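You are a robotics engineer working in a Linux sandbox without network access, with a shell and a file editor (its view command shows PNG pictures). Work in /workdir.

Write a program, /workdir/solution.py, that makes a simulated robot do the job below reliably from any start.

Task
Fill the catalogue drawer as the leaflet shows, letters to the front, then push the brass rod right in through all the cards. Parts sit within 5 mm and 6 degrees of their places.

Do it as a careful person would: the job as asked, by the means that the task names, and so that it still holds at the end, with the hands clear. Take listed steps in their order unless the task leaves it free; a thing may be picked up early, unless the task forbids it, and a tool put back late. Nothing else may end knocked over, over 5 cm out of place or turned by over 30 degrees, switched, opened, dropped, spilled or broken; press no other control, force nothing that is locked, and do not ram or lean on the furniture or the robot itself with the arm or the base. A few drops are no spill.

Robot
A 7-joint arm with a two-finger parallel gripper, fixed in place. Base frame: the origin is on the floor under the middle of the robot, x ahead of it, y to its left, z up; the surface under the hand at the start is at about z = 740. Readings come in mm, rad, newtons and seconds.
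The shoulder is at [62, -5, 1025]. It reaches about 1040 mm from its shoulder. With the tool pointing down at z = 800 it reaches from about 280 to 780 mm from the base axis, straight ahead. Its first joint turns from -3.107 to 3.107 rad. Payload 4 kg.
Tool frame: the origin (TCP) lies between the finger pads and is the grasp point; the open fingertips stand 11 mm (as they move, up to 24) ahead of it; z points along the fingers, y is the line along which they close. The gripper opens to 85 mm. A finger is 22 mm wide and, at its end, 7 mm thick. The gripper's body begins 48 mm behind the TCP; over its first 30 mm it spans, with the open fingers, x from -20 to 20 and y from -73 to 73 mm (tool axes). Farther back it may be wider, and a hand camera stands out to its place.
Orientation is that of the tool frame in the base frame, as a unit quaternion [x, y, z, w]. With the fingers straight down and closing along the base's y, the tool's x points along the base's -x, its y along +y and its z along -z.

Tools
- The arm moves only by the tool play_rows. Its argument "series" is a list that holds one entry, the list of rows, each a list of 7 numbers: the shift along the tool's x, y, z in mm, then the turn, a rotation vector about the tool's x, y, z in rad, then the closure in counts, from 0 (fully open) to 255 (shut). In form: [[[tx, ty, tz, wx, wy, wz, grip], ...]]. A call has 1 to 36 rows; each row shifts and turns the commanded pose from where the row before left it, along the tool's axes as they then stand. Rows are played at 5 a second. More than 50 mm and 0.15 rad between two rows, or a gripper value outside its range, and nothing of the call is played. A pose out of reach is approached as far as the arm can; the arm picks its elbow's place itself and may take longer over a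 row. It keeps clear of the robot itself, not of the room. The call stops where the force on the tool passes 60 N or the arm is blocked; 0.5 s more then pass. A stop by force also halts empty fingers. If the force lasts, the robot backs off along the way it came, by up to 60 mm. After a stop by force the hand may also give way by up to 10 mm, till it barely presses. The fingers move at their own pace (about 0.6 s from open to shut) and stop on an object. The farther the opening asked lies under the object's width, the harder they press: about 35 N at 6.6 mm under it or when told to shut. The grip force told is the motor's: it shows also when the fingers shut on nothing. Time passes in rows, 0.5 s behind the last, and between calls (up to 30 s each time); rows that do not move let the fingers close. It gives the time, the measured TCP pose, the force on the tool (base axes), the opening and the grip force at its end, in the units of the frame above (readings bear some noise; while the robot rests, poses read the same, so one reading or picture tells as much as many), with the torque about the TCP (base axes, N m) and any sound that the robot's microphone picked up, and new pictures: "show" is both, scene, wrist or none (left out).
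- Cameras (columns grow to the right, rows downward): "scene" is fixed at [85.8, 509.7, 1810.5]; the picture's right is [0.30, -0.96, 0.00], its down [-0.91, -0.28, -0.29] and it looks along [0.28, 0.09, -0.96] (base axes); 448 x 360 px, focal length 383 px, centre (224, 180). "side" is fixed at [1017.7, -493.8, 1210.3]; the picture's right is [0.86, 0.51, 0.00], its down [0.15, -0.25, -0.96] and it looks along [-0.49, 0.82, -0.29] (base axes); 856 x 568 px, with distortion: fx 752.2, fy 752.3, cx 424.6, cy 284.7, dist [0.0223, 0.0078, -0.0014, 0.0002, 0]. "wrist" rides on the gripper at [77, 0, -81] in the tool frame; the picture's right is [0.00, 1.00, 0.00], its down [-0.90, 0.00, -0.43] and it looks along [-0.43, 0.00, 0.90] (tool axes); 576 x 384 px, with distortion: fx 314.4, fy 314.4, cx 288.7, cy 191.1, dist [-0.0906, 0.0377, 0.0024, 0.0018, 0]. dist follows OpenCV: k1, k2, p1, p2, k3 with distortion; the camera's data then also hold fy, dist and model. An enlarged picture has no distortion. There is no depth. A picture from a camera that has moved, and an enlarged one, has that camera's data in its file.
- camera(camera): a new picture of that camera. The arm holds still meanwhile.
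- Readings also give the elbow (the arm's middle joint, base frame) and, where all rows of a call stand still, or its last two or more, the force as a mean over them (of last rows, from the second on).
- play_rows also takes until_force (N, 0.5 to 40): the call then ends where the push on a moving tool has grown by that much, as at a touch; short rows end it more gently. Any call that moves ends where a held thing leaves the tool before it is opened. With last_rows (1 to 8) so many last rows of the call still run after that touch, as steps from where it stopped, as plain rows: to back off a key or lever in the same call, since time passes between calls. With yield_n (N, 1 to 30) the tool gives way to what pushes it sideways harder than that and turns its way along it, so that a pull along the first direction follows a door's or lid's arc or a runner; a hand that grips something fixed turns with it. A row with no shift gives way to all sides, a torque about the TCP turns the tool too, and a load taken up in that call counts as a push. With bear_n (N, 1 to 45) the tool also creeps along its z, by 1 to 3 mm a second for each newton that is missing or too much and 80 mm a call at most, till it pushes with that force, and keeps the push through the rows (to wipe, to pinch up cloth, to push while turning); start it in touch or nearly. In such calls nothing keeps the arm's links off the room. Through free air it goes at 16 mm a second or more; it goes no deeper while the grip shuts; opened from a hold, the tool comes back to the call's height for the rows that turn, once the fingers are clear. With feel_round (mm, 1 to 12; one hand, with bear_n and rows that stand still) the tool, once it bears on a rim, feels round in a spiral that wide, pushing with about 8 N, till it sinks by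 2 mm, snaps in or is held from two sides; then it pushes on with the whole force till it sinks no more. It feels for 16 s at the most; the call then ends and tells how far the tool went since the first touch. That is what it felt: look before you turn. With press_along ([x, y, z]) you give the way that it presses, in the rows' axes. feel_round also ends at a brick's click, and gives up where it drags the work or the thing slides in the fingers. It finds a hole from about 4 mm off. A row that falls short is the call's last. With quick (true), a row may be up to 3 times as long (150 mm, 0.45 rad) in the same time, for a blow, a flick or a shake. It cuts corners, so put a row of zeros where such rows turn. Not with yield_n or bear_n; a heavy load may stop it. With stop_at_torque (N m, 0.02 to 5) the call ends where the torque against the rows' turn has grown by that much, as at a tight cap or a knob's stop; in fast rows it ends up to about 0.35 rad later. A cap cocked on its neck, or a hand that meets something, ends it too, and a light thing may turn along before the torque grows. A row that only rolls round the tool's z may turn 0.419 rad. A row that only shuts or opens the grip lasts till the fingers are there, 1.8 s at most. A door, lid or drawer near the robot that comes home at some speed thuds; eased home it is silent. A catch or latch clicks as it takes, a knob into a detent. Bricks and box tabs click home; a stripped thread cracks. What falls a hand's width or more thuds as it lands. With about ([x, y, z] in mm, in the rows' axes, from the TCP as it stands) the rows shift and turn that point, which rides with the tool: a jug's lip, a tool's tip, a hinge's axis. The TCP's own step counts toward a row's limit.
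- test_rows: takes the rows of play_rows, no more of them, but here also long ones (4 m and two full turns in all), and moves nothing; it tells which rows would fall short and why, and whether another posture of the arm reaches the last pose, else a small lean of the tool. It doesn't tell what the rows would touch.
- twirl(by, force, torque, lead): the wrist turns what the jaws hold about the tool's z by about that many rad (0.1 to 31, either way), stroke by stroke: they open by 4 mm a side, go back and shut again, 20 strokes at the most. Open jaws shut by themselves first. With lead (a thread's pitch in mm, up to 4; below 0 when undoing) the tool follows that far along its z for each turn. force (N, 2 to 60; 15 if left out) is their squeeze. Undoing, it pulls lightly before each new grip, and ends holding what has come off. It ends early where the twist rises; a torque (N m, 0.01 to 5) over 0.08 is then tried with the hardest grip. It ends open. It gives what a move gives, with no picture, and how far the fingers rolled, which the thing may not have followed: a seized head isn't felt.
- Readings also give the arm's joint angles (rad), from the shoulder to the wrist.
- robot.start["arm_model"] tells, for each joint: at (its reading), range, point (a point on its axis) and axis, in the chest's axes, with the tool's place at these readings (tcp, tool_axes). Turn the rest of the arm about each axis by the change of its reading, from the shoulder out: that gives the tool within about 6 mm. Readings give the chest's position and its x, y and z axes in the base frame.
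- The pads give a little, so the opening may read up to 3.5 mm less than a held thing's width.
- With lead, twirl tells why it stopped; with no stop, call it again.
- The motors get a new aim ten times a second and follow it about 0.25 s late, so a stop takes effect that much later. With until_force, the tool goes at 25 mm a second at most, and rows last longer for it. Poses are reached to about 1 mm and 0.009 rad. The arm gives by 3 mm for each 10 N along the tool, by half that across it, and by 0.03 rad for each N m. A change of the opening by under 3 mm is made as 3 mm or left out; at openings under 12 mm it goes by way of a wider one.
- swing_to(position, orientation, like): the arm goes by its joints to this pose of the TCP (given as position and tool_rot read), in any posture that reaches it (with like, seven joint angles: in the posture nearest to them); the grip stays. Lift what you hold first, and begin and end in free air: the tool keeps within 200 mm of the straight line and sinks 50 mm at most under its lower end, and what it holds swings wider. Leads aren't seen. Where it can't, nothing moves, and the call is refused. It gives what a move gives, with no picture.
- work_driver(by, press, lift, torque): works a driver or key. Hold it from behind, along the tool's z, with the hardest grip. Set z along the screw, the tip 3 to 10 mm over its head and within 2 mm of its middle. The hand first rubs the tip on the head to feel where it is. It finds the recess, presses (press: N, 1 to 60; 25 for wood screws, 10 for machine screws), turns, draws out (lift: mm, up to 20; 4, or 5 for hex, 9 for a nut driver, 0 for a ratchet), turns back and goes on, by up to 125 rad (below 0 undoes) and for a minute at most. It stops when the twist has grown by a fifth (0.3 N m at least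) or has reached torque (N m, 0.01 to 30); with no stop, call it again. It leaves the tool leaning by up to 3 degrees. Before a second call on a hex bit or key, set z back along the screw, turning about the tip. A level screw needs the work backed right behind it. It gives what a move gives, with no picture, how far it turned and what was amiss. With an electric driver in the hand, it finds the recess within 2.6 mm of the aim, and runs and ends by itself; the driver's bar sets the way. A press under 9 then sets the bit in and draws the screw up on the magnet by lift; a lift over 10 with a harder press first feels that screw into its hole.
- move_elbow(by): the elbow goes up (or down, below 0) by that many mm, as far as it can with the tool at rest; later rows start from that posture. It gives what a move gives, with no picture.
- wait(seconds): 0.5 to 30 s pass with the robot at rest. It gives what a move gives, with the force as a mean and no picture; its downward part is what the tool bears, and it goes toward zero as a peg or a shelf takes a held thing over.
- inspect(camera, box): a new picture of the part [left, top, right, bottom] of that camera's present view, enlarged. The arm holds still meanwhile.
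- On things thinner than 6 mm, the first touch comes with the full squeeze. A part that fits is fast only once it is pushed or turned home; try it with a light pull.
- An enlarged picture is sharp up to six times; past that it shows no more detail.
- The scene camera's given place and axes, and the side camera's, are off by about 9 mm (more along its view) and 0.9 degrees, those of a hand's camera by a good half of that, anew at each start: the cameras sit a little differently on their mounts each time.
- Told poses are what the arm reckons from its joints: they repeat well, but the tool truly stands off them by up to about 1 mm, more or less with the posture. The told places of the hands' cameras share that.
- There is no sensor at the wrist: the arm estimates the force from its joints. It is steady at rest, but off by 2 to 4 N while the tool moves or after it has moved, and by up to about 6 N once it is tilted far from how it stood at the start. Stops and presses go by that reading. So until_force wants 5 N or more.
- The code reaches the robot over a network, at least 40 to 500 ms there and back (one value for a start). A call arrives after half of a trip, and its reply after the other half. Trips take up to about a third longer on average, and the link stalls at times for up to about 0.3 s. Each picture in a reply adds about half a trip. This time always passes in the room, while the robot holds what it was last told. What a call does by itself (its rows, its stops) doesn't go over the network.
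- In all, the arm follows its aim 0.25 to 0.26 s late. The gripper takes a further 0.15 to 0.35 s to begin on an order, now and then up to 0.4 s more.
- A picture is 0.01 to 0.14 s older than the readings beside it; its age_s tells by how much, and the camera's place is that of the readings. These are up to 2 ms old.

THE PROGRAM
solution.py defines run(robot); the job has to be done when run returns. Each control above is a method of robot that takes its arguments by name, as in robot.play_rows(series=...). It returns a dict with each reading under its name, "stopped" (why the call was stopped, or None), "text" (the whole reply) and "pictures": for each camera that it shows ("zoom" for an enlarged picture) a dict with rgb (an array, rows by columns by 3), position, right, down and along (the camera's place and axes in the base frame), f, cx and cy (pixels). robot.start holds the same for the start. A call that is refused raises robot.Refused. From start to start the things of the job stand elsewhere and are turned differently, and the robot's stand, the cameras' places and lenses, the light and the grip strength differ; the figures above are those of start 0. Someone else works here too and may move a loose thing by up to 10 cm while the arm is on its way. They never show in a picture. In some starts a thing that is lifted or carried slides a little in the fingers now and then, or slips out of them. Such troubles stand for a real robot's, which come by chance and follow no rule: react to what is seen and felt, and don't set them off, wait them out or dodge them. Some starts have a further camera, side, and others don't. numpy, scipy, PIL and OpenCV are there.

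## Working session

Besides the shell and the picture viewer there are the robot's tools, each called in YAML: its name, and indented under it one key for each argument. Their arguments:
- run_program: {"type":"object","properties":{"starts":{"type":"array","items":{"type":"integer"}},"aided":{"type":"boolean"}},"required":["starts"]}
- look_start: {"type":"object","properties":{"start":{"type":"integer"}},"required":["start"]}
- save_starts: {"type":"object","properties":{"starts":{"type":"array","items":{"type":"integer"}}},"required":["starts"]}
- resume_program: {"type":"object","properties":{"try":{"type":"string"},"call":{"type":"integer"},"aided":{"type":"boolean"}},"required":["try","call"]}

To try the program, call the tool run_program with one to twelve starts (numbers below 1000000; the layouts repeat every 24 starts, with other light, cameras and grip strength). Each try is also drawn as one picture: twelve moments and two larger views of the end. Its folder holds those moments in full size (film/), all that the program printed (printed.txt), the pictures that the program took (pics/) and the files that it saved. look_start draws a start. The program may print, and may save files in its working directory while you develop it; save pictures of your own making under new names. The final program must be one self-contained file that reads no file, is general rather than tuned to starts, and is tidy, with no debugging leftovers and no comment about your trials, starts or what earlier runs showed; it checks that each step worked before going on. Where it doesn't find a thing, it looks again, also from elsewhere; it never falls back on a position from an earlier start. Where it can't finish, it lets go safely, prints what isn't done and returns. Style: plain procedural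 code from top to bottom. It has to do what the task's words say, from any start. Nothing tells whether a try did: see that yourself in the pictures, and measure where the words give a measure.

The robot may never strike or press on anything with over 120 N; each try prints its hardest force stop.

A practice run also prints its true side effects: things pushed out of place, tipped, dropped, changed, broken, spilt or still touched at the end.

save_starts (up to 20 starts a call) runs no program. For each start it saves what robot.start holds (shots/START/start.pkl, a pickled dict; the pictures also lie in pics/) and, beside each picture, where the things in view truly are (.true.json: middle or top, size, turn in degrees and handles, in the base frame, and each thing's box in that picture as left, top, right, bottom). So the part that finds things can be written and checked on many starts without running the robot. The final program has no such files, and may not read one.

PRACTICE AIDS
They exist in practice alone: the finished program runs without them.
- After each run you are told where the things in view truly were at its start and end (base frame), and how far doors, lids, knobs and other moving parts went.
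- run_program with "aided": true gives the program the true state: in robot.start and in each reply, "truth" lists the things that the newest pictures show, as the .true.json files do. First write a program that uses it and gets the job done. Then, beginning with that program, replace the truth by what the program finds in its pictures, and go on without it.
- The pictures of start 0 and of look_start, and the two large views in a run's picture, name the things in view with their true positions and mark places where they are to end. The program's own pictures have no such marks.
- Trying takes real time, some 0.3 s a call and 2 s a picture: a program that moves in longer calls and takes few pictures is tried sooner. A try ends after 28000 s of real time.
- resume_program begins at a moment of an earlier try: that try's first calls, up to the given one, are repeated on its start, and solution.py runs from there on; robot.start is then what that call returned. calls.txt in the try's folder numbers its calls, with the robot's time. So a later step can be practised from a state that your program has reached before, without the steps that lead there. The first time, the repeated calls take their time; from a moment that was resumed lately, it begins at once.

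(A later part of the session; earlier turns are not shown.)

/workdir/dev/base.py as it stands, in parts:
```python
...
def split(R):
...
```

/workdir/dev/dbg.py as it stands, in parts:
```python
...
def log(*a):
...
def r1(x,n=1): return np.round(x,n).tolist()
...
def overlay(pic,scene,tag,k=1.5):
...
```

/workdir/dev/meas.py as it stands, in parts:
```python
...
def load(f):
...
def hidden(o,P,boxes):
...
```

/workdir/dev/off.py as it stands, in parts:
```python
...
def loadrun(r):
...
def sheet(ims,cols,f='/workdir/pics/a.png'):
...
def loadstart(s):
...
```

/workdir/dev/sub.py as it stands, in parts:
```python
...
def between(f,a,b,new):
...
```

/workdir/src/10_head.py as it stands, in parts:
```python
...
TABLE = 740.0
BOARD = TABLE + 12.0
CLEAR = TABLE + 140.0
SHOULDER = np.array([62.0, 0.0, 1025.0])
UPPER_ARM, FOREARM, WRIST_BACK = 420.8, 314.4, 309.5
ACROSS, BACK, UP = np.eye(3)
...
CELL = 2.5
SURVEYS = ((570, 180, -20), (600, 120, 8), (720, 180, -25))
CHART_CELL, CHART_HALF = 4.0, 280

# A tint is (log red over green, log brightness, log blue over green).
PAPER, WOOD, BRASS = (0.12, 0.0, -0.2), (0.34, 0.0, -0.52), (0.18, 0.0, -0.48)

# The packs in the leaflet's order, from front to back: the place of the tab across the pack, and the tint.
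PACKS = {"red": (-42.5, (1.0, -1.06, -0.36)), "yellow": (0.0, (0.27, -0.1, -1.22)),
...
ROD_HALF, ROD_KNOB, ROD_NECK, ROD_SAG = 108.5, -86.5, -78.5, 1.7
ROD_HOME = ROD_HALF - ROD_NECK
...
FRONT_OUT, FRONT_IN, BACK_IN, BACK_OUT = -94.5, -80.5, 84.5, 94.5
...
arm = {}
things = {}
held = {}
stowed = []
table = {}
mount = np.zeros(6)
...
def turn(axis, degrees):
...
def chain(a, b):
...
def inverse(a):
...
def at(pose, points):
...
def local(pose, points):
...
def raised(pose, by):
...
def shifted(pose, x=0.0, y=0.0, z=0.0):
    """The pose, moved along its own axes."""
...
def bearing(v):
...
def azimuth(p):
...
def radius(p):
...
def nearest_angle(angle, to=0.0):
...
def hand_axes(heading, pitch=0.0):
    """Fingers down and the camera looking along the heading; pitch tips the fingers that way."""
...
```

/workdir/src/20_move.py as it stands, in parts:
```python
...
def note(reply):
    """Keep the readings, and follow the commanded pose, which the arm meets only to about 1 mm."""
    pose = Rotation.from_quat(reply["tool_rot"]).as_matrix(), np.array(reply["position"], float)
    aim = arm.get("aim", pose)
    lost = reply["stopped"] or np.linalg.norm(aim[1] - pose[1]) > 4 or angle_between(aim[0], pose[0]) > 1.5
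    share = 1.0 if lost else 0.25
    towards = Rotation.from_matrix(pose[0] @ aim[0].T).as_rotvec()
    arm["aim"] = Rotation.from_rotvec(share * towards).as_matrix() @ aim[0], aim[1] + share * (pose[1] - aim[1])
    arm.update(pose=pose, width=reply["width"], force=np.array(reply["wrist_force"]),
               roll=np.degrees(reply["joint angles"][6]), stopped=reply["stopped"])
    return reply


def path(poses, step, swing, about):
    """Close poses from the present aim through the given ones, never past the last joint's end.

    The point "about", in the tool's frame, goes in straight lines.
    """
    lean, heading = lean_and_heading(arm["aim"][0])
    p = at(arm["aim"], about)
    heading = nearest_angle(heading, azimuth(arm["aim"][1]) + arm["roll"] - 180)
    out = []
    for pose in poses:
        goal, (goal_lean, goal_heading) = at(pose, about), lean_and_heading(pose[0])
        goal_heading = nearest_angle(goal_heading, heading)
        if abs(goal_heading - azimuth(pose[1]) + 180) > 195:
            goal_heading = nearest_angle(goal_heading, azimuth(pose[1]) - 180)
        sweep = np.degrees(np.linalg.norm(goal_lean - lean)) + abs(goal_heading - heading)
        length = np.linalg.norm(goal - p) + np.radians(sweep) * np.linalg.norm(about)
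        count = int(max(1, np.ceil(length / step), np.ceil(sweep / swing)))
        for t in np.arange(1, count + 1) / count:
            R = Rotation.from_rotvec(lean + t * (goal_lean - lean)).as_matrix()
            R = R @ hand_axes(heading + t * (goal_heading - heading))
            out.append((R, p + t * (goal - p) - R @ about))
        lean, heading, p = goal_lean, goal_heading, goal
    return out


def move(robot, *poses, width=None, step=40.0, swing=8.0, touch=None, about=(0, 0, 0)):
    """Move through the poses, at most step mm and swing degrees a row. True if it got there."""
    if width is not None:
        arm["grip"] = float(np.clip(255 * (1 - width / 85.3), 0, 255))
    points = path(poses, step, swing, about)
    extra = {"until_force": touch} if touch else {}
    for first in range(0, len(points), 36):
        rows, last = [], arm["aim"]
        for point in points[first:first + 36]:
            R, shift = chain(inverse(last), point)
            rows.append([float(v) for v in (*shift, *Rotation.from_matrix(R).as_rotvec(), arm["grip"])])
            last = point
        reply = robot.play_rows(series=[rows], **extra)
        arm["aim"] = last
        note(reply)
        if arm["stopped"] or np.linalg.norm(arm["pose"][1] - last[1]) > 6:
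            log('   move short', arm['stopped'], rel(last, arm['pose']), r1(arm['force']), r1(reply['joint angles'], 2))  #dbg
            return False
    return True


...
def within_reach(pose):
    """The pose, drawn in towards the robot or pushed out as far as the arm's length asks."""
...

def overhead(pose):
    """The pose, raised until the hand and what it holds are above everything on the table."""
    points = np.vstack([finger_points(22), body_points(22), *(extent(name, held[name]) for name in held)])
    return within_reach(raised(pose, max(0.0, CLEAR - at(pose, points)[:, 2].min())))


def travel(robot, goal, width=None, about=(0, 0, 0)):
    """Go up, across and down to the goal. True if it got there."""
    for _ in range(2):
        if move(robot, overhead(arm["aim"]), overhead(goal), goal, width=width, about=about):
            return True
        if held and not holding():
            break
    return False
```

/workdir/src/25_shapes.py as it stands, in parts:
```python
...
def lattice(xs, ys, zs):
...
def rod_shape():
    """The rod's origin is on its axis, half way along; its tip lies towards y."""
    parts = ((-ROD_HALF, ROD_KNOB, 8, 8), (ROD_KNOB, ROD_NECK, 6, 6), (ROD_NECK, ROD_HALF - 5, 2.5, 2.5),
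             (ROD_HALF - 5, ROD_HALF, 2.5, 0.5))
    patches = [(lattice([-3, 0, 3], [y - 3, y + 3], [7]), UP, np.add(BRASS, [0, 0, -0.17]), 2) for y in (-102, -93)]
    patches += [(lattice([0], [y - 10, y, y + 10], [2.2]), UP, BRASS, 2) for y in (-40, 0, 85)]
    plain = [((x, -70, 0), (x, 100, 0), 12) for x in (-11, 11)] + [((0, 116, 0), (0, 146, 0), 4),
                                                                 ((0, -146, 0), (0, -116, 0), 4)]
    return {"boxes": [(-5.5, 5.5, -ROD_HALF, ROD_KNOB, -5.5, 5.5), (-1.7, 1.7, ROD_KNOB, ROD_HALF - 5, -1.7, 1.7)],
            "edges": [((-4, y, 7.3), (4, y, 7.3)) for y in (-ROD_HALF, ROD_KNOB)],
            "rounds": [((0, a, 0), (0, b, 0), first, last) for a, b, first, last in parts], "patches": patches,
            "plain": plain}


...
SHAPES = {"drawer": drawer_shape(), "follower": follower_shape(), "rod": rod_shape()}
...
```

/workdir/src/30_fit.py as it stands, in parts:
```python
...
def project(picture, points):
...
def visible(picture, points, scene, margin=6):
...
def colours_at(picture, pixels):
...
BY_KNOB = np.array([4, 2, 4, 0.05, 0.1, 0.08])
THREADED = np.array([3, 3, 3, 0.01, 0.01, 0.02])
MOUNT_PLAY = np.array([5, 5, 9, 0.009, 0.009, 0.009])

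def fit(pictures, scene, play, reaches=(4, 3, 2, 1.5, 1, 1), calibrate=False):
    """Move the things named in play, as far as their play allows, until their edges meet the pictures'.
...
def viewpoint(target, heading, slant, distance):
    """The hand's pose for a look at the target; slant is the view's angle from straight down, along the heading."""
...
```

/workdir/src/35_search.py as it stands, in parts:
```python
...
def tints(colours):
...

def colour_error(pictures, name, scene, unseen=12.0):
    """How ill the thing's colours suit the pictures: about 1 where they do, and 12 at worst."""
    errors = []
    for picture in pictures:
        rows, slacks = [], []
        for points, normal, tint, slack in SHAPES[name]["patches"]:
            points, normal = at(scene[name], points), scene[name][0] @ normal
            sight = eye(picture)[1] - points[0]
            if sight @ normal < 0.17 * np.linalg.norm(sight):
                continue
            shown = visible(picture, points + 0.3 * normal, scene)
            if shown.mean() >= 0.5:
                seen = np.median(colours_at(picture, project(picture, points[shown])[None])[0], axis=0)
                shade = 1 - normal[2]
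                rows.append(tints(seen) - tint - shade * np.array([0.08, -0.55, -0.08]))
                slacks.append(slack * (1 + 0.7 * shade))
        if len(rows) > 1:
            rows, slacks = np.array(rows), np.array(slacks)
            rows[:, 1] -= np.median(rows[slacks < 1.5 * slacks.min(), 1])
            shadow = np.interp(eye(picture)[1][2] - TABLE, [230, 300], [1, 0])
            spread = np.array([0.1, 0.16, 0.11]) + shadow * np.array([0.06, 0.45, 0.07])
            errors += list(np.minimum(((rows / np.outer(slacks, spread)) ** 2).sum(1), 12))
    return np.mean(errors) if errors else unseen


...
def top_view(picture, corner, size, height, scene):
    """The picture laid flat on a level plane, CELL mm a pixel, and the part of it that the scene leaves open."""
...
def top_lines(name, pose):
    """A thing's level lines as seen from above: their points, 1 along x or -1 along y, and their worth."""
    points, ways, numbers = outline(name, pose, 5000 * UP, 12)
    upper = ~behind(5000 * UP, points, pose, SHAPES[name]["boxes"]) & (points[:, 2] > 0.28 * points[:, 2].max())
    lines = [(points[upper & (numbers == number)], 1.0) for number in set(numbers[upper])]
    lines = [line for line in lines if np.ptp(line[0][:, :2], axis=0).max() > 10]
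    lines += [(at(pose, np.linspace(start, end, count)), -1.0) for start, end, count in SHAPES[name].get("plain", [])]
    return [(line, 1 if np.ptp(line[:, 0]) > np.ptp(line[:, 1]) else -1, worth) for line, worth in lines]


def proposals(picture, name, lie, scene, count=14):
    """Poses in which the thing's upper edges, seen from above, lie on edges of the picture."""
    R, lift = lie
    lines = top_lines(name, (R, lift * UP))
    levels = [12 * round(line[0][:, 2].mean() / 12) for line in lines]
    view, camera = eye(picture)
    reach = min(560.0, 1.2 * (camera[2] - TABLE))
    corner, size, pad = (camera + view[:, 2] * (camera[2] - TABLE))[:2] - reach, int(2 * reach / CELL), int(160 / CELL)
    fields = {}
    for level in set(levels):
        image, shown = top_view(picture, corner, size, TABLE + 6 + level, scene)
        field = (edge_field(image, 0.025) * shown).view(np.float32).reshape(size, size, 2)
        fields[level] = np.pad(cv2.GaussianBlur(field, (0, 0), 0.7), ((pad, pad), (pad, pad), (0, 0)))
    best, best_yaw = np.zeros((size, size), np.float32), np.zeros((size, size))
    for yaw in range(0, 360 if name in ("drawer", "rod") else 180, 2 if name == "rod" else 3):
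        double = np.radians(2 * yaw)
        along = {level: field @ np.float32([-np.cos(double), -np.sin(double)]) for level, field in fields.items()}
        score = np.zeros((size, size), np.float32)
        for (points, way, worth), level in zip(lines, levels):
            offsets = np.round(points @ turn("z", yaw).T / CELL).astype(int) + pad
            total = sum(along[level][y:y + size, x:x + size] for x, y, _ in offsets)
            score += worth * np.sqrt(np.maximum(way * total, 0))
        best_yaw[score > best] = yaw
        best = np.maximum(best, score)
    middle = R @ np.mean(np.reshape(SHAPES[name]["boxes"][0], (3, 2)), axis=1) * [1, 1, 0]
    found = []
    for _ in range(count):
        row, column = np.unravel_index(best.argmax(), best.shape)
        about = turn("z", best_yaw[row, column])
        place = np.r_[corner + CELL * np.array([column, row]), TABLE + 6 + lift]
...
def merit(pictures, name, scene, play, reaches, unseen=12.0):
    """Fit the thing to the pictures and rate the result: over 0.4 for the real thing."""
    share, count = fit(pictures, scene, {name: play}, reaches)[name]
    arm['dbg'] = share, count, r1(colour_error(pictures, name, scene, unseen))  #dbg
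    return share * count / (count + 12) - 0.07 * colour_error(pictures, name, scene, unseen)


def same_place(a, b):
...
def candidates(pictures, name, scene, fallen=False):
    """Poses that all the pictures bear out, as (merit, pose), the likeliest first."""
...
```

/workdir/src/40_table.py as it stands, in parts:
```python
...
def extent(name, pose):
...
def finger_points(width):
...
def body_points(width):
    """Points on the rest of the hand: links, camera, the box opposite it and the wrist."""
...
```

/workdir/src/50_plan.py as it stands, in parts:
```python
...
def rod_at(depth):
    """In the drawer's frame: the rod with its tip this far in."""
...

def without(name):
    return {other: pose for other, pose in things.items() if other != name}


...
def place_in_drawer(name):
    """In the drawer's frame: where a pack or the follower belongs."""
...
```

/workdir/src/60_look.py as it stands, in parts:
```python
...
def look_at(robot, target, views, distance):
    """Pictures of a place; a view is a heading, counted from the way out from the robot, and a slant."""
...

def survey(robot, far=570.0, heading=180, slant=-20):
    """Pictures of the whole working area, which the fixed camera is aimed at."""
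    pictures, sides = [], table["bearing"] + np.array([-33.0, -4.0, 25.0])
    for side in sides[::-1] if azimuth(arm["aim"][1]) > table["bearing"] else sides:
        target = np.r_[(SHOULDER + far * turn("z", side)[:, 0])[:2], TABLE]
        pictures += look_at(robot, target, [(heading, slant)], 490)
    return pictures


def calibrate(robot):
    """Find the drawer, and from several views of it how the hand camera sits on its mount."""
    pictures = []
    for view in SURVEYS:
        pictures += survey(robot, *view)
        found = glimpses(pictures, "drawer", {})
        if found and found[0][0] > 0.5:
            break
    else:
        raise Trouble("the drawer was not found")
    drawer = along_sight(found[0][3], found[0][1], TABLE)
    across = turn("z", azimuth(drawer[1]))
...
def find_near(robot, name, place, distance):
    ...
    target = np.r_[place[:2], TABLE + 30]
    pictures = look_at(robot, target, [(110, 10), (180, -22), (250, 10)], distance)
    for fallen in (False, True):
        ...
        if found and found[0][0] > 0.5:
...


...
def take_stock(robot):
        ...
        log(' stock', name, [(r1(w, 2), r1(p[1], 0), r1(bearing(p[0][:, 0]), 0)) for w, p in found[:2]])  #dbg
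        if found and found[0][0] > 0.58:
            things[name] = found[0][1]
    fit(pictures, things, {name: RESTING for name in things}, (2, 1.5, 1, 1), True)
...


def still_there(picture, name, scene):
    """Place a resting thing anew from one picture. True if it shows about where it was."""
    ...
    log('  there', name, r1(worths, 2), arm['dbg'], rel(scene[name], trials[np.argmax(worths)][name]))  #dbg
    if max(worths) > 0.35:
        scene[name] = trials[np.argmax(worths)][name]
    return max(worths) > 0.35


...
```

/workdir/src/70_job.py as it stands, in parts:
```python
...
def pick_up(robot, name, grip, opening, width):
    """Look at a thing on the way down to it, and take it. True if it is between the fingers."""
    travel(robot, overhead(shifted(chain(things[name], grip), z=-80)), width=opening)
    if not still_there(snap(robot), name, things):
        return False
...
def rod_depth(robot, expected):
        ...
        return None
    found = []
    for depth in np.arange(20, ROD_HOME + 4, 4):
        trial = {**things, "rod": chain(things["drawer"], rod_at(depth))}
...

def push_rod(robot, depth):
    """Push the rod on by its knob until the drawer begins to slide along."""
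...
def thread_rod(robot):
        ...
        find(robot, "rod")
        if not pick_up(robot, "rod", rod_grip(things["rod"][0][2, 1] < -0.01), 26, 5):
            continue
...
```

View /workdir/pics/a.png

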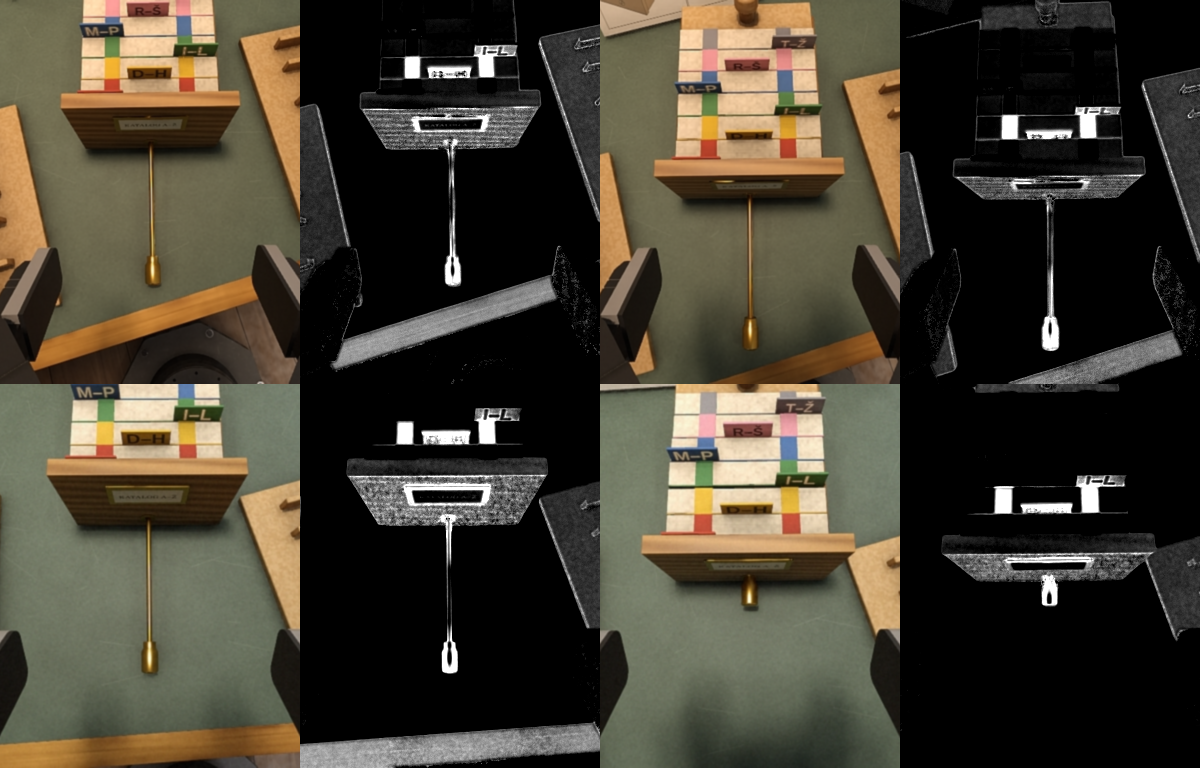

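```bash
cd /workdir; cat dev/t6.py | head -30; python - <<'E'
from dev.sub import *
sub('src/35_search.py','''def colour_error(pictures, name, scene, unseen=12.0):
    """How ill the thing's colours suit the pictures: about 1 where they do, and 12 at worst."""
    errors = []
''','''def brassiness(colours):
    """Near 0 for the table, cork and wood, and up to 0.7 for brass."""
    red, _, blue = np.moveaxis(tints(colours), -1, 0)
    return np.clip(np.minimum(-blue - 1.3 * red, 0.8 * (red - blue - 0.4)), 0, 0.7)


def knob_contrast(picture, scene):
    """By how much the rod's knob is more like brass than what lies round it; None if it is hidden."""
    along, across = np.arange(1 - ROD_HALF, ROD_KNOB, 2), np.arange(-6, 7, 2)
    parts = [at(scene["rod"], points) for points in (lattice(across, along, [0]), lattice([-12], along, [0]),
             lattice([12], along, [0]), lattice(across, -ROD_HALF - np.arange(1, 9, 2), [0]))]
    if not visible(picture, parts[0], {name: scene[name] for name in scene if name != "rod"}).all():
        return None
    knob, left, right, beyond = (brassiness(colours_at(picture, project(picture, part)[None])).mean() for part in parts)
    return knob - 0.6 * max(left, right) - 0.4 * beyond


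def colour_error(pictures, name, scene, unseen=12.0):
    """How ill the thing's colours suit the pictures: about 1 where they do, and 12 at worst."""
    errors = []
    if name == "rod":
        contrasts = [knob_contrast(picture, scene) for picture in pictures]
        errors = [1 + 11 * np.clip(1 - contrast / 0.35, 0, 1) ** 2 for contrast in contrasts if contrast is not None]
''')
sub('src/25_shapes.py','''    patches = [(lattice([-3, 0, 3], [y - 3, y + 3], [7]), UP, np.add(BRASS, [0, 0, -0.17]), 2) for y in (-102, -93)]
    patches += [(lattice([0], [y - 10, y, y + 10], [2.2]), UP, BRASS, 2) for y in (-40, 0, 85)]
    plain = [((x, -70, 0), (x, 100, 0), 12) for x in (-11, 11)] + [((0, 116, 0), (0, 146, 0), 4),
                                                                 ((0, -146, 0), (0, -116, 0), 4)]
''','')
sub('src/25_shapes.py','''for a, b, first, last in parts], "patches": patches,
            "plain": plain}''','''for a, b, first, last in parts], "patches": []}''')
sub('src/10_head.py','PAPER, WOOD, BRASS = (0.12, 0.0, -0.2), (0.34, 0.0, -0.52), (0.18, 0.0, -0.48)','PAPER, WOOD = (0.12, 0.0, -0.2), (0.34, 0.0, -0.52)')
between('src/35_search.py','    lines = [(points[upper','def proposals','''    lines = [points[upper & (numbers == number)] for number in set(numbers[upper])]
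    return [(line, 1 if np.ptp(line[:, 0]) > np.ptp(line[:, 1]) else -1) for line in lines
            if np.ptp(line[:, :2], axis=0).max() > 10]


''')
sub('src/35_search.py','''1 along x or -1 along y, and their worth."""''','''and 1 along x or -1 along y."""''')
sub('src/35_search.py','''    fields = {}
    for level''','''    fields, knobs = {}, np.zeros((size + 2 * pad,) * 2, np.float32)
    if name == "rod":
        image, shown = top_view(picture, corner, size, TABLE + 6 + lift, scene)
        knobs = np.pad(brassiness(image) * shown, pad)
        knobs = 25 * (cv2.GaussianBlur(knobs, (0, 0), 1.5) - cv2.GaussianBlur(knobs, (0, 0), 5))
    for level''')
sub('src/35_search.py','''        score = np.zeros((size, size), np.float32)
        for (points, way, worth), level''','''        x, y, _ = np.round((ROD_KNOB - 11) / CELL * turn("z", yaw)[:, 1]).astype(int) + pad
        score = knobs[y:y + size, x:x + size].copy()
        for (points, way), level''')
sub('src/35_search.py','score += worth * np.sqrt','score += np.sqrt')
E
sed -n '/^def top_lines/,/^def merit/p' src/35_search.py | head -16
cat > dev/t15.py <<'E'
exec(open('dev/off.py').read())
cal=pickle.load(open('cal.pkl','rb'))
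for s in range(24):
    P,T=loadstart(s); m,sc=cal[s][:2] if isinstance(cal[s],tuple) else (cal[s]['mount'],cal[s]['scene'])
    mount[:]=m; scene={k:v for k,v in sc.items() if k!='rod'}
    f=candidates(P[:3],'rod',scene,True)
    print(s,[(round(float(w),2),r1(local(sc['rod'],p[1]),0)) for w,p in f[:3]],[None if c is None else round(float(c),2) for c in [knob_contrast(p,sc) for p in P]])
E
python -c "
import pickle;c=pickle.load(open('cal.pkl','rb'));print(type(c[0]),len(c[0]),[type(x) for x in c[0]])"
```

```text
def top_lines(name, pose):
    """A thing's level lines as seen from above: their points, and 1 along x or -1 along y."""
    points, ways, numbers = outline(name, pose, 5000 * UP, 12)
    upper = ~behind(5000 * UP, points, pose, SHAPES[name]["boxes"]) & (points[:, 2] > 0.28 * points[:, 2].max())
    lines = [points[upper & (numbers == number)] for number in set(numbers[upper])]
    return [(line, 1 if np.ptp(line[:, 0]) > np.ptp(line[:, 1]) else -1) for line in lines
            if np.ptp(line[:, :2], axis=0).max() > 10]


def proposals(picture, name, lie, scene, count=14):
    """Poses in which the thing's upper edges, seen from above, lie on edges of the picture."""
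    R, lift = lie
    lines = top_lines(name, (R, lift * UP))
    levels = [12 * round(line[0][:, 2].mean() / 12) for line in lines]
    view, camera = eye(picture)
    reach = min(560.0, 1.2 * (camera[2] - TABLE))
<class 'tuple'> 2 [<class 'dict'>, <class 'numpy.ndarray'>]cat: dev/t6.py: No such file or directory
```

```bash
cd /workdir; sed -i 's/m,sc=cal\[s\]\[:2\].*/sc,m=cal[s]/' dev/t15.py; time python dev/t15.py
```

```text
0 [(0.49, [-0.0, 9.0, -0.0]), (0.12, [-67.0, -160.0, -0.0]), (0.05, [9.0, 8.0, -11.0])] [0.4, 0.39, None, None, 0.31]
1 [(0.43, [3.0, 0.0, -0.0]), (0.1, [-935.0, -98.0, -0.0]), (0.07, [-6.0, 0.0, -12.0])] [0.2, 0.25, None, None, None]
2 [(-0.08, [-169.0, 391.0, 0.0]), (-0.2, [-156.0, 414.0, -23.0]), (-0.23, [-214.0, 395.0, -11.0])] [None, None, None, None, None]
3 [(-0.03, [3.0, 1.0, 0.0]), (-0.1, [-67.0, 414.0, 0.0]), (-0.11, [-108.0, 424.0, 0.0])] [0.21, None, None, None, None]
4 [(0.0, [-77.0, 411.0, 0.0]), (-0.11, [-46.0, 395.0, 0.0]), (-0.16, [-12.0, 365.0, 0.0])] [None, None, None, None, None]
5 [(0.5, [4.0, -4.0, -11.0]), (0.12, [-940.0, -12.0, 0.0]), (0.07, [-12.0, -3.0, -23.0])] [0.31, None, None, None, None]
6 [(-0.12, [-68.0, 376.0, 0.0]), (-0.27, [-53.0, 390.0, -23.0]), (-0.28, [-117.0, 389.0, -23.0])] [None, None, None, None, 0.32]
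7 [(0.16, [3.0, 6.0, -12.0]), (0.14, [-936.0, -49.0, 0.0]), (0.12, [10.0, 0.0, -11.0])] [0.31, 0.3, None, None, None]
8 [(0.33, [-0.0, 6.0, -0.0]), (0.06, [1.0, -2.0, 0.0]), (-0.01, [-942.0, -108.0, -0.0])] [0.33, None, None, None, 0.33]
9 [(-0.07, [-162.0, 413.0, -0.0]), (-0.1, [-119.0, 416.0, -0.0]), (-0.2, [-129.0, 400.0, -0.0])] [None, None, None, None, None]
10 [(0.22, [-0.0, -0.0, 0.0]), (-0.02, [27.0, -1.0, -11.0]), (-0.15, [-87.0, 423.0, 0.0])] [0.21, None, None, None, None]
11 [(0.11, [-910.0, 83.0, -0.0]), (0.05, [-2.0, 12.0, -0.0]), (-0.01, [-907.0, 102.0, -0.0])] [0.16, None, None, None, None]
12 [(0.42, [3.0, 0.0, -12.0]), (0.14, [2.0, -6.0, -0.0]), (0.02, [-172.0, 389.0, -0.0])] [0.33, None, None, None, 0.35]
13 [(0.52, [3.0, 5.0, -11.0]), (0.18, [-0.0, -10.0, -0.0]), (0.18, [44.0, -178.0, -23.0])] [0.35, None, None, None, None]
14 [(0.32, [3.0, 8.0, -12.0]), (0.23, [25.0, -183.0, -0.0]), (0.07, [11.0, 0.0, -11.0])] [0.32, 0.33, None, None, None]
15 [(0.08, [-1.0, 344.0, -0.0]), (0.06, [-53.0, 350.0, -0.0]), (-0.15, [-14.0, 350.0, -11.0])] [None, None, None, None, None]
16 [(-0.04, [-210.0, 361.0, -0.0]), (-0.08, [-257.0, 324.0, -0.0]), (-0.23, [-253.0, 362.0, -0.0])] [None, None, None, None, None]
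17 [(0.44, [-1.0, -5.0, -0.0]), (0.28, [6.0, 5.0, -11.0]), (0.06, [2.0, 14.0, -11.0])] [0.32, 0.35, None, None, None]
18 [(0.48, [7.0, -1.0, -11.0]), (0.24, [-1.0, 10.0, -0.0]), (0.12, [-11.0, -2.0, -12.0])] [0.27, 0.36, None, None, 0.4]
19 [(0.03, [6.0, 14.0, -11.0]), (-0.03, [-282.0, 179.0, -0.0]), (-0.11, [-396.0, 360.0, -11.0])] [0.3, None, None, None, None]
20 [(0.33, [-1.0, 10.0, -0.0]), (0.18, [8.0, 7.0, -11.0]), (0.1, [43.0, -171.0, -11.0])] [0.33, 0.3, None, None, None]
21 [(-0.08, [-117.0, 379.0, 0.0]), (-0.12, [-171.0, 386.0, 0.0]), (-0.26, [-216.0, 389.0, -11.0])] [None, None, None, None, None]
22 [(-0.05, [-311.0, 364.0, -0.0]), (-0.08, [-351.0, 360.0, -23.0]), (-0.16, [-332.0, 343.0, -12.0])] [None, None, None, None, None]
23 [(0.03, [-304.0, 335.0, -0.0]), (0.02, [-209.0, 379.0, 0.0]), (-0.0, [-265.0, 382.0, -0.0])] [None, None, None, None, None]
real	2m20.927s
user	2m20.188s
sys	0m1.494s
```

```bash
cd /workdir; cat > dev/t16.py <<'E'
exec(open('dev/off.py').read())
cal=pickle.load(open('cal.pkl','rb'))
P0,_=loadstart(0); p0=P0[0]; camrel=chain(inverse(p0['tool']),p0['told'])
def fake(pose): return dict(told=chain(pose,camrel),f=p0['f'],tool=pose,width=85,carried={},centre=p0['centre'],image=p0['image'])
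B={}
for s in range(24):
    st=pickle.load(open(f'shots/{s}/start.pkl','rb')); fx=st['pictures']['scene']; al=np.array(fx['along'])
    B[s]=azimuth(fx['position']+al*(TABLE-fx['position'][2])/al[2])
A={n:np.array([(azimuth(cal[s][0][n][1])-B[s],radius(cal[s][0][n][1])) for s in range(24)]) for n in cal[0][0]}
for n in A: print(n,r1(A[n].min(0),0),r1(A[n].max(0),0))
rng=np.random.default_rng(0)
def cover(views):
    out={n:[] for n in A}
    for s in range(24):
        pics=[]
        for side,far,h,sl,d in views:
            az=B[s]+side; t=np.r_[(SHOULDER+far*turn('z',az)[:,0])[:2],TABLE]; pics.append(fake(overhead(viewpoint(t,az+h,sl,d))))
        for n,pose in cal[s][0].items():
          for k in range(4):
            q=(pose[0],pose[1]+(k>0)*np.r_[rng.uniform(-70,70,2),0])
            pts=extent(n,q); pts=np.vstack([pts,q[1]])
            out[n].append(sum(visible(p,pts,{}).mean()>.9 for p in pics))
    return {n:(round(np.mean(np.array(v)>0),2).item(),round(np.mean(v),1).item()) for n,v in out.items()}
S1=[(a,570,180,-20,490) for a in (-33,-4,25)]
print(cover(S1))
for ex in ([(-35,450,-25,25,450),(10,450,-25,25,450)],[(-40,450,-20,22,480),(-8,450,-20,22,480),(24,450,-20,22,480)],[(-32,480,-15,25,500),(12,480,-15,25,500)]):
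    print(ex); print(cover(S1+ex)); print('  alone',cover(ex))
E
python dev/t16.py
```

```text
drawer [-13.0, 513.0] [-2.0, 717.0]
red [-38.0, 419.0] [-23.0, 635.0]
yellow [14.0, 413.0] [30.0, 631.0]
green [-34.0, 493.0] [-21.0, 708.0]
blue [5.0, 546.0] [22.0, 760.0]
pink [-42.0, 346.0] [-26.0, 563.0]
grey [9.0, 478.0] [25.0, 694.0]
rod [-48.0, 496.0] [-32.0, 717.0]
follower [11.0, 539.0] [35.0, 815.0]
{'drawer': (0.98, 1.8), 'red': (0.92, 1.4), 'yellow': (0.94, 1.5), 'green': (1.0, 1.8), 'blue': (1.0, 2.0), 'pink': (0.65, 0.8), 'grey': (1.0, 1.9), 'rod': (0.82, 1.2), 'follower': (0.99, 1.6)}
[(-35, 450, -25, 25, 450), (10, 450, -25, 25, 450)]
{'drawer': (0.98, 1.9), 'red': (1.0, 2.2), 'yellow': (1.0, 1.9), 'green': (1.0, 2.2), 'blue': (1.0, 2.0), 'pink': (1.0, 2.0), 'grey': (1.0, 2.0), 'rod': (0.98, 1.6), 'follower': (1.0, 1.9)}
  alone {'drawer': (0.12, 0.1), 'red': (0.74, 0.8), 'yellow': (0.44, 0.4), 'green': (0.35, 0.4), 'blue': (0.07, 0.1), 'pink': (0.95, 1.2), 'grey': (0.22, 0.2), 'rod': (0.41, 0.4), 'follower': (0.24, 0.2)}
[(-40, 450, -20, 22, 480), (-8, 450, -20, 22, 480), (24, 450, -20, 22, 480)]
{'drawer': (1.0, 2.1), 'red': (1.0, 2.3), 'yellow': (1.0, 3.0), 'green': (1.0, 2.2), 'blue': (1.0, 2.3), 'pink': (1.0, 2.2), 'grey': (1.0, 2.6), 'rod': (0.98, 1.6), 'follower': (1.0, 1.6)}
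  alone {'drawer': (0.22, 0.3), 'red': (0.75, 1.0), 'yellow': (0.93, 1.4), 'green': (0.36, 0.4), 'blue': (0.23, 0.3), 'pink': (0.98, 1.5), 'grey': (0.54, 0.8), 'rod': (0.36, 0.4), 'follower': (0.09, 0.1)}
[(-32, 480, -15, 25, 500), (12, 480, -15, 25, 500)]
{'drawer': (1.0, 2.3), 'red': (1.0, 2.6), 'yellow': (1.0, 2.3), 'green': (1.0, 2.5), 'blue': (1.0, 2.2), 'pink': (1.0, 2.0), 'grey': (1.0, 2.4), 'rod': (0.99, 2.0), 'follower': (1.0, 1.8)}
  alone {'drawer': (0.34, 0.4), 'red': (0.96, 1.3), 'yellow': (0.83, 0.8), 'green': (0.62, 0.7), 'blue': (0.2, 0.2), 'pink': (1.0, 1.3), 'grey': (0.53, 0.5), 'rod': (0.67, 0.8), 'follower': (0.23, 0.2)}
```

```bash
cd /workdir; python - <<'E'
from dev.sub import *
sub('src/10_head.py','SURVEYS = ((570, 180, -20), (600, 120, 8), (720, 180, -25))\n','')
sub('src/10_head.py','CHART_CELL, CHART_HALF = 4.0, 280\n','''CHART_CELL, CHART_HALF = 4.0, 280

# Sets of views that cover the table: the bearing and distance of the spot looked at, the heading and the slant.
SURVEYS = ([(12, 480, -15, 25), (-32, 480, -15, 25), (-33, 570, 180, -20), (-4, 570, 180, -20), (25, 570, 180, -20)],
           [(side, 600, 120, 8) for side in (25, -4, -33)], [(side, 720, 180, -25) for side in (-33, -4, 25)])
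''')
sub('src/10_head.py','CLEAR = TABLE + 140.0\n','CLEAR, SWING_CLEAR = TABLE + 140.0, TABLE + 175.0\n')
sub('src/20_move.py','roll=np.degrees(reply["joint angles"][6]), stopped','joints=np.degrees(reply["joint angles"]), stopped')
sub('src/20_move.py','arm["roll"] - 180','arm["joints"][6] - 180')
sub('src/20_move.py','count = int(max(1, np.ceil(length / step), np.ceil(sweep / swing)))','count = int(np.ceil(max(length / step, sweep / swing) - 0.001))')
sub('src/20_move.py','points = path(poses, step, swing, about)\n','points = path(poses, step, swing, about) or [arm["aim"]]\n')
between('src/20_move.py','def overhead(pose)','    for _ in range(2):','''def overhead(pose, height=CLEAR):
    """The pose, raised until the hand and what it holds are above everything on the table."""
    points = np.vstack([finger_points(22), body_points(22), *(extent(name, held[name]) for name in held)])
    return within_reach(raised(pose, max(0.0, height - at(pose, points)[:, 2].min())))


def posture(pose):
    """The joint angles for this pose of the hand, with the elbow on top."""
    wrist = at(pose, [0, 0, -WRIST_BACK]) - SHOULDER
    far, side = np.linalg.norm(wrist), bearing(wrist)
    lift, drop = (np.degrees(np.arccos(np.clip((far ** 2 + near ** 2 - other ** 2) / (2 * far * near), -1, 1)))
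                  for near, other in ((UPPER_ARM, FOREARM), (FOREARM, UPPER_ARM)))
    slope = np.degrees(np.arccos(wrist[2] / far)) + drop
    x, y, z = (turn("z", side) @ turn("y", slope)).T @ pose[0][:, 2]
    twist = bearing([x, y]) if x > -0.2 * abs(y) else bearing([-x, -y])
    bend = bearing([z, turn("z", twist)[:, 0] @ [x, y, 0]])
    rest = (turn("z", side) @ turn("y", slope) @ turn("z", twist) @ turn("y", bend)).T @ pose[0]
    return np.array([side, slope - lift - drop, 0, lift + drop, -twist, bend, nearest_angle(180 - bearing(rest[:, 0]))])


def swing_over(robot, pose, width):
    """Rise, and go by the joints to a pose high over the given one. This keeps the arm from winding up."""
    pose = overhead(pose, SWING_CLEAR)
    if move(robot, overhead(arm["aim"], SWING_CLEAR), width=width) or not arm["stopped"]:
        try:
            reply = robot.swing_to(position=pose[1].tolist(), orientation=Rotation.from_matrix(pose[0]).as_quat().tolist(),
                                   like=np.radians(np.clip(posture(pose), -174, 174)).tolist())
        except robot.Refused as refusal:
            log('  swing NOT possible', refusal, r1(posture(pose)))  #dbg
            return
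        arm["aim"] = pose
        note(reply)


def travel(robot, goal, width=None, about=(0, 0, 0)):
    """Go up, across and down to the goal. True if it got there."""
''')
sub('src/20_move.py','''    for _ in range(2):
        if move(robot, overhead''','''    for by_joints in (not held and np.abs(posture(overhead(goal)) - arm["joints"]).max() > 50, True):
        if by_joints:
            swing_over(robot, goal, width)
        if move(robot, overhead''')
between('src/60_look.py','def survey','def calibrate','''def survey(robot, views):
    """Pictures of the whole working area, which the fixed camera is aimed at."""
    pictures = []
    for side, far, heading, slant in views:
        target = np.r_[(SHOULDER + far * turn("z", table["bearing"] + side)[:, 0])[:2], TABLE]
        pictures += look_at(robot, target, [(heading, slant)], 495)
    return pictures


''')
sub('src/60_look.py','''    for view in SURVEYS:
        pictures += survey(robot, *view)''','''    for views in SURVEYS:
        pictures += survey(robot, views)''')
sub('src/60_look.py','''    for view in SURVEYS:
        pictures, tried = pictures or survey(robot, *view), []''','''    for views in SURVEYS:
        pictures, tried = pictures or survey(robot, views), []''')
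sub('src/60_look.py','[(110, 10), (180, -22), (250, 10)]','[(250, 10), (110, 10), (20, 30)]')
sub('src/60_look.py','''        if found and found[0][0] > 0.58:
''','''        if found and found[0][0] > 0.58 and all(name == "follower" or worth < found[0][0] - 0.12 or same_place(pose, found[0][1])
                                                for worth, pose in found):
''')
sub('src/60_look.py','''    if max(worths) > 0.35:
        scene[name] = trials[np.argmax(worths)][name]''','''    if max(worths) > 0.35:
        scene[name] = trials[int(worths[1] > worths[0] + 0.03)][name]''')
between('src/35_search.py','def knob_contrast','def colour_error','''def knob_contrast(picture, scene, slides):
    """By how much the knob is more like brass than what lies round it, with the rod slid along by these amounts.

    None if the knob is hidden.
    """
    along, across = np.arange(1 - ROD_HALF, ROD_KNOB, 2), np.arange(-6, 7, 2)
    parts = (lattice(across, along, [0]), lattice([-12], along, [0]), lattice([12], along, [0]),
             lattice(across, -ROD_HALF - np.arange(0.5, 6), [0]))
    if not visible(picture, at(scene["rod"], parts[0]), without("rod", scene)).all():
        return None
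    parts = [project(picture, at(scene["rod"], part + np.outer(slides, BACK)[:, None])) for part in parts]
    knob, left, right, beyond = (brassiness(colours_at(picture, part)).mean(1) for part in parts)
    return knob - 0.6 * np.maximum(left, right) - 0.4 * beyond


def slide_to_knob(pictures, scene, slides):
    """Slide the rod along its length to where its knob shows best."""
    contrasts = [knob_contrast(picture, scene, slides) for picture in pictures]
    contrasts = [contrast for contrast in contrasts if contrast is not None]
    if contrasts:
        scene["rod"] = shifted(scene["rod"], y=slides[np.argmax(sum(contrasts))])


''')
sub('src/35_search.py','''        contrasts = [knob_contrast(picture, scene) for picture in pictures]
        errors = [1 + 11 * np.clip(1 - contrast / 0.35, 0, 1) ** 2 for contrast in contrasts if contrast is not None]''','''        contrasts = [knob_contrast(picture, scene, [0]) for picture in pictures]
        errors = [1 + 11 * np.clip(1 - contrast[0] / 0.3, 0, 1) ** 2 for contrast in contrasts if contrast is not None]''')
sub('src/35_search.py','''    share, count = fit(pictures, scene, {name: play}, reaches)[name]
''','''    share, count = fit(pictures, scene, {name: play}, reaches)[name]
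    if name == "rod":
        slide_to_knob(pictures, scene, np.arange(-15, 15.1, 0.5))
''')
sub('src/50_plan.py','''def without(name):
    return {other: pose for other, pose in things.items() if other != name}''','''def without(name, scene=things):
    return {other: pose for other, pose in scene.items() if other != name}''')
between('src/70_job.py','    found = []\n    for depth in np.arange(20','def push_rod','''    scene = {**things, "rod": chain(things["drawer"], rod_at(expected))}
    slide_to_knob([picture], scene, np.arange(10, ROD_HOME + 3, 0.5) - expected)
    overlay(picture, scene, 'rod_in', 1)  #dbg
    depth = local(things["drawer"], scene["rod"][1])[1] + ROD_HALF - FRONT_OUT
    log('  rod depth', r1(depth), knob_contrast(picture, scene, [0]))  #dbg
    return depth if colour_error([picture], "rod", scene) < 4 else None


''')
sub('src/70_job.py','things["rod"][0][2, 1] < -0.01','things["rod"][1][2] < BOARD + 11')
sub('src/70_job.py','''    travel(robot, overhead(shifted(chain(things[name], grip), z=-80)), width=opening)
    if not still_there''','''    if not travel(robot, overhead(shifted(chain(things[name], grip), z=-80)), width=opening):
        return False
    if not still_there''')
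sub('src/10_head.py','','') if 0 else None
sub('src/30_fit.py','THREADED = np.array([3, 3, 3, 0.01, 0.01, 0.02])\n','')
E
cat > dev/t15.py <<'E'
exec(open('dev/off.py').read())
cal=pickle.load(open('cal.pkl','rb'))
for s in (0,1,3,5,7,10,11,14,19,20):
    P,T=loadstart(s); sc,m=cal[s]
    mount[:]=m; scene={k:v for k,v in sc.items() if k!='rod'}
    f=candidates(P[:3],'rod',scene,True)
    print(s,[(round(float(w),2),r1(local(sc['rod'],p[1]),0)) for w,p in f[:3]])
for r in ('020_start25','020_start27'):
  P=loadrun(r)
  for p in [p for p in P if p['by']=='rod_depth'][:2]:
    mount[:]=p['mount']; things.clear(); things.update(p['things']); still_there(p,'drawer',things)
    for expected in (66,):
      scene = {**things, "rod": chain(things["drawer"], rod_at(expected))}
      slide_to_knob([p], scene, np.arange(10, ROD_HOME + 3, 0.5) - expected)
      print(local(things["drawer"], scene["rod"][1])[1] + ROD_HALF - FRONT_OUT,knob_contrast(p,scene,[0]))
  k=[i for i,p in enumerate(P) if p['by']=='start_rod'][0]
  Q=P[k-5:k-2]; things.clear(); things.update(Q[0]['things'])
  print([(round(float(w),2),r1(p[1],0)) for w,p in candidates(Q,'rod',things,True)[:3]])
for q in [(hand_axes(200,20),np.array([500,200,900.])),(hand_axes(30,-30),np.array([500,-200,950.])),(hand_axes(180,-45),np.array([450,0,940.]))]: print(r1(np.radians(posture(q)),2))
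exec(open('dev/e4.py').read().split('import time')[0])
for q in [(hand_axes(200,20),np.array([500,200,900.])),(hand_axes(30,-30),np.array([500,-200,950.])),(hand_axes(180,-45),np.array([450,0,940.]))]: print(r1(posture(q),2))
E
time python dev/t15.py
```

```text
0 [(0.64, [-0.0, -1.0, -0.0]), (0.16, [-145.0, 401.0, -0.0]), (0.11, [9.0, 1.0, -11.0])]
1 [(0.28, [-934.0, -117.0, -0.0]), (0.05, [-6.0, 2.0, -12.0]), (0.0, [-11.0, -188.0, -12.0])]
3 [(0.1, [3.0, -5.0, 0.0]), (-0.29, [-152.0, 434.0, -11.0]), (-0.3, [-136.0, 428.0, -23.0])]
5 [(0.53, [4.0, -1.0, -11.0]), (0.2, [-941.0, -26.0, 0.0]), (-0.05, [-172.0, 421.0, 0.0])]
7 [(0.4, [3.0, 0.0, -12.0]), (0.21, [-936.0, -50.0, 0.0]), (0.18, [10.0, -1.0, -11.0])]
10 [(0.3, [-0.0, 3.0, 0.0]), (0.06, [23.0, -0.0, -12.0]), (-0.09, [-86.0, 426.0, 0.0])]
11 [(0.33, [3.0, 1.0, -11.0]), (0.22, [-914.0, 65.0, -0.0]), (0.17, [-911.0, 79.0, -0.0])]
14 [(0.45, [3.0, 3.0, -12.0]), (0.12, [-73.0, 446.0, -0.0]), (0.1, [11.0, 1.0, -11.0])]
19 [(0.54, [6.0, 3.0, -11.0]), (0.11, [-327.0, 383.0, -0.0]), (0.02, [-393.0, 357.0, -11.0])]
20 [(0.63, [0.0, -1.0, -0.0]), (0.26, [8.0, -0.0, -11.0]), (0.19, [44.0, -174.0, -11.0])]
[0]   there drawer [0.1, 0.1] (0.61, 160, 6.7) ([0.1, -0.4, -0.0], [0.0, -0.0, 0.1])
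64.99999999999994 [0.52007952]
[0]   there drawer [-0.03, -0.03] (0.49, 175, 6.9) ([0.1, 0.0, -0.0], [0.0, 0.0, -0.0])
65.49999999999986 [0.53546466]
[(0.56, [705.0, 154.0, 745.0]), (0.31, [906.0, 517.0, 745.0]), (0.27, [883.0, 535.0, 745.0])]
[0]   there drawer [0.49, 0.49] (0.61, 123, 1) ([-0.5, 0.4, 0.0], [-0.0, 0.0, 0.2])
66.5 [0.50575651]
[0]   there drawer [-0.28, -0.28] (0.48, 157, 10.4) ([-0.3, -0.4, 0.0], [0.0, 0.0, -0.2])
188.50000000000003 [0.50734921]
[(0.65, [597.0, 277.0, 768.0]), (0.37, [594.0, 273.0, 757.0]), (0.09, [612.0, 264.0, 768.0])]
[0.41, 0.79, 0.0, 1.2, -0.02, 1.5, -0.06]
[-0.21, 0.76, 0.0, 1.17, 0.34, 1.61, -2.46]
[0.0, 0.09, 0.0, 2.62, -0.0, -0.35, 0.0]
[0.41, 0.79, 0.0, 1.2, -0.02, 1.5, -0.06]
[-0.21, 0.76, 0.0, 1.17, 0.34, 1.61, -2.46]
[0.0, 0.09, 0.0, 2.62, -0.0, -0.35, 0.0]
real	1m19.644s
user	1m17.477s
sys	0m1.175s
```

```bash
cd /workdir; cat >> dev/off.py <<'E'
_BOX0=list(SHAPES['drawer']['boxes'])
def restore(p):
    mount[:]=p['mount']; things.clear(); things.update(p['things']); stowed[:]=p['stowed']; held.clear()
    for n,q in p['carried'].items(): held[n]=chain(inverse(p['tool']),q)
    arm['pose']=arm['aim']=p['tool']; arm['width']=p['width']
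    SHAPES['drawer']['boxes']=_BOX0+[tuple(b+place_in_drawer(n)[1].repeat(2)) for n in stowed if n!='rod' for b in SHAPES[n]['boxes']]
E
sed -n '/STATE rod/,$p' runs/020_start25/log.txt | grep -v short | cut -c1-200 | head -16; python - <<'E'
exec(open('dev/off.py').read())
P=loadrun('020_start25')
k=[i for i,p in enumerate(P) if p['by']=='start_rod'][0]
for p in (P[0],P[k-3]):
  print([ (t['name'],t['centre'],t.get('yaw'),t.get('tilt')) for t in p['truth'] if 'rod' in t['name']])
sheet([P[i]['image'] for i in range(k-5,k+1)],3)
E
```

```text
[44] STATE rod time 411.2
[44] slide back 85
[45]   there drawer [0.54, 0.54] (0.75, 53, 1) ([-0.4, -4.0, -0.0], [0.0, -0.0, 0.2])
[48]   wide rod False [(0.61, [516.0, 122.0, 756.0]), (0.6, [704.0, 158.0, 756.0]), (0.51, [152.0, 484.0, 756.0])]
[51]   near rod False [(0.66, [699.0, 159.0, 768.0], -48.0), (0.55, [706.0, 164.0, 768.0], -48.0), (0.52, [722.0, 179.0, 768.0], -48.0)]
[52]   there rod [0.43, 0.48] (0.74, 72, 2.1) ([-0.9, -1.3, -0.0], [0.0, -0.0, -0.1])
[53]   there rod [0.68, 0.57] (0.85, 69, 2.1) ([0.8, 0.8, -0.0], [0.0, -0.0, -0.1])
[53]   took rod 4.8 ([-0.5, 0.0, 0.4], [0.1, -0.0, 0.1])
[54]   there drawer [0.76, 0.76] (0.93, 95, 1) ([1.1, 0.9, -0.0], [0.0, 0.0, 0.0])
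[57]   shaft [[1.1, 1.1, 1.1, 1.1, 1.1, 1.1, 1.1, 1.0, 1.0, 1.1, 1.1, 1.1, 1.1, 1.1, 1.1, 1.1, 1.1], [39.5, 42.4, 45.3, 48.3, 51.3, 54.2, 57.3, 62.3, 65.2, 68.1, 71.1, 74.1, 77.0, 88.0, 91.0, 93.9, 96
[57]   rod tip [1.1, 0.0] [0.0, 0.0]
[57]   rod entry 0 -0.4
[57]   rod at 30 -0.9
[57]   rod at 48 -1.1
[57]   rod at 66 2.0
[58]   there drawer [0.83, 0.83] (0.98, 137, 1) ([0.1, -0.4, -0.0], [0.0, -0.0, 0.1])
[('brass rod', [698.0, 159.0, 768.0], -48.0, 90)]
[('brass rod', [698.0, 159.0, 768.0], -48.0, 90), ('card and rod board', [610.0, 195.0, 756.0], -48.0, 0)]
```

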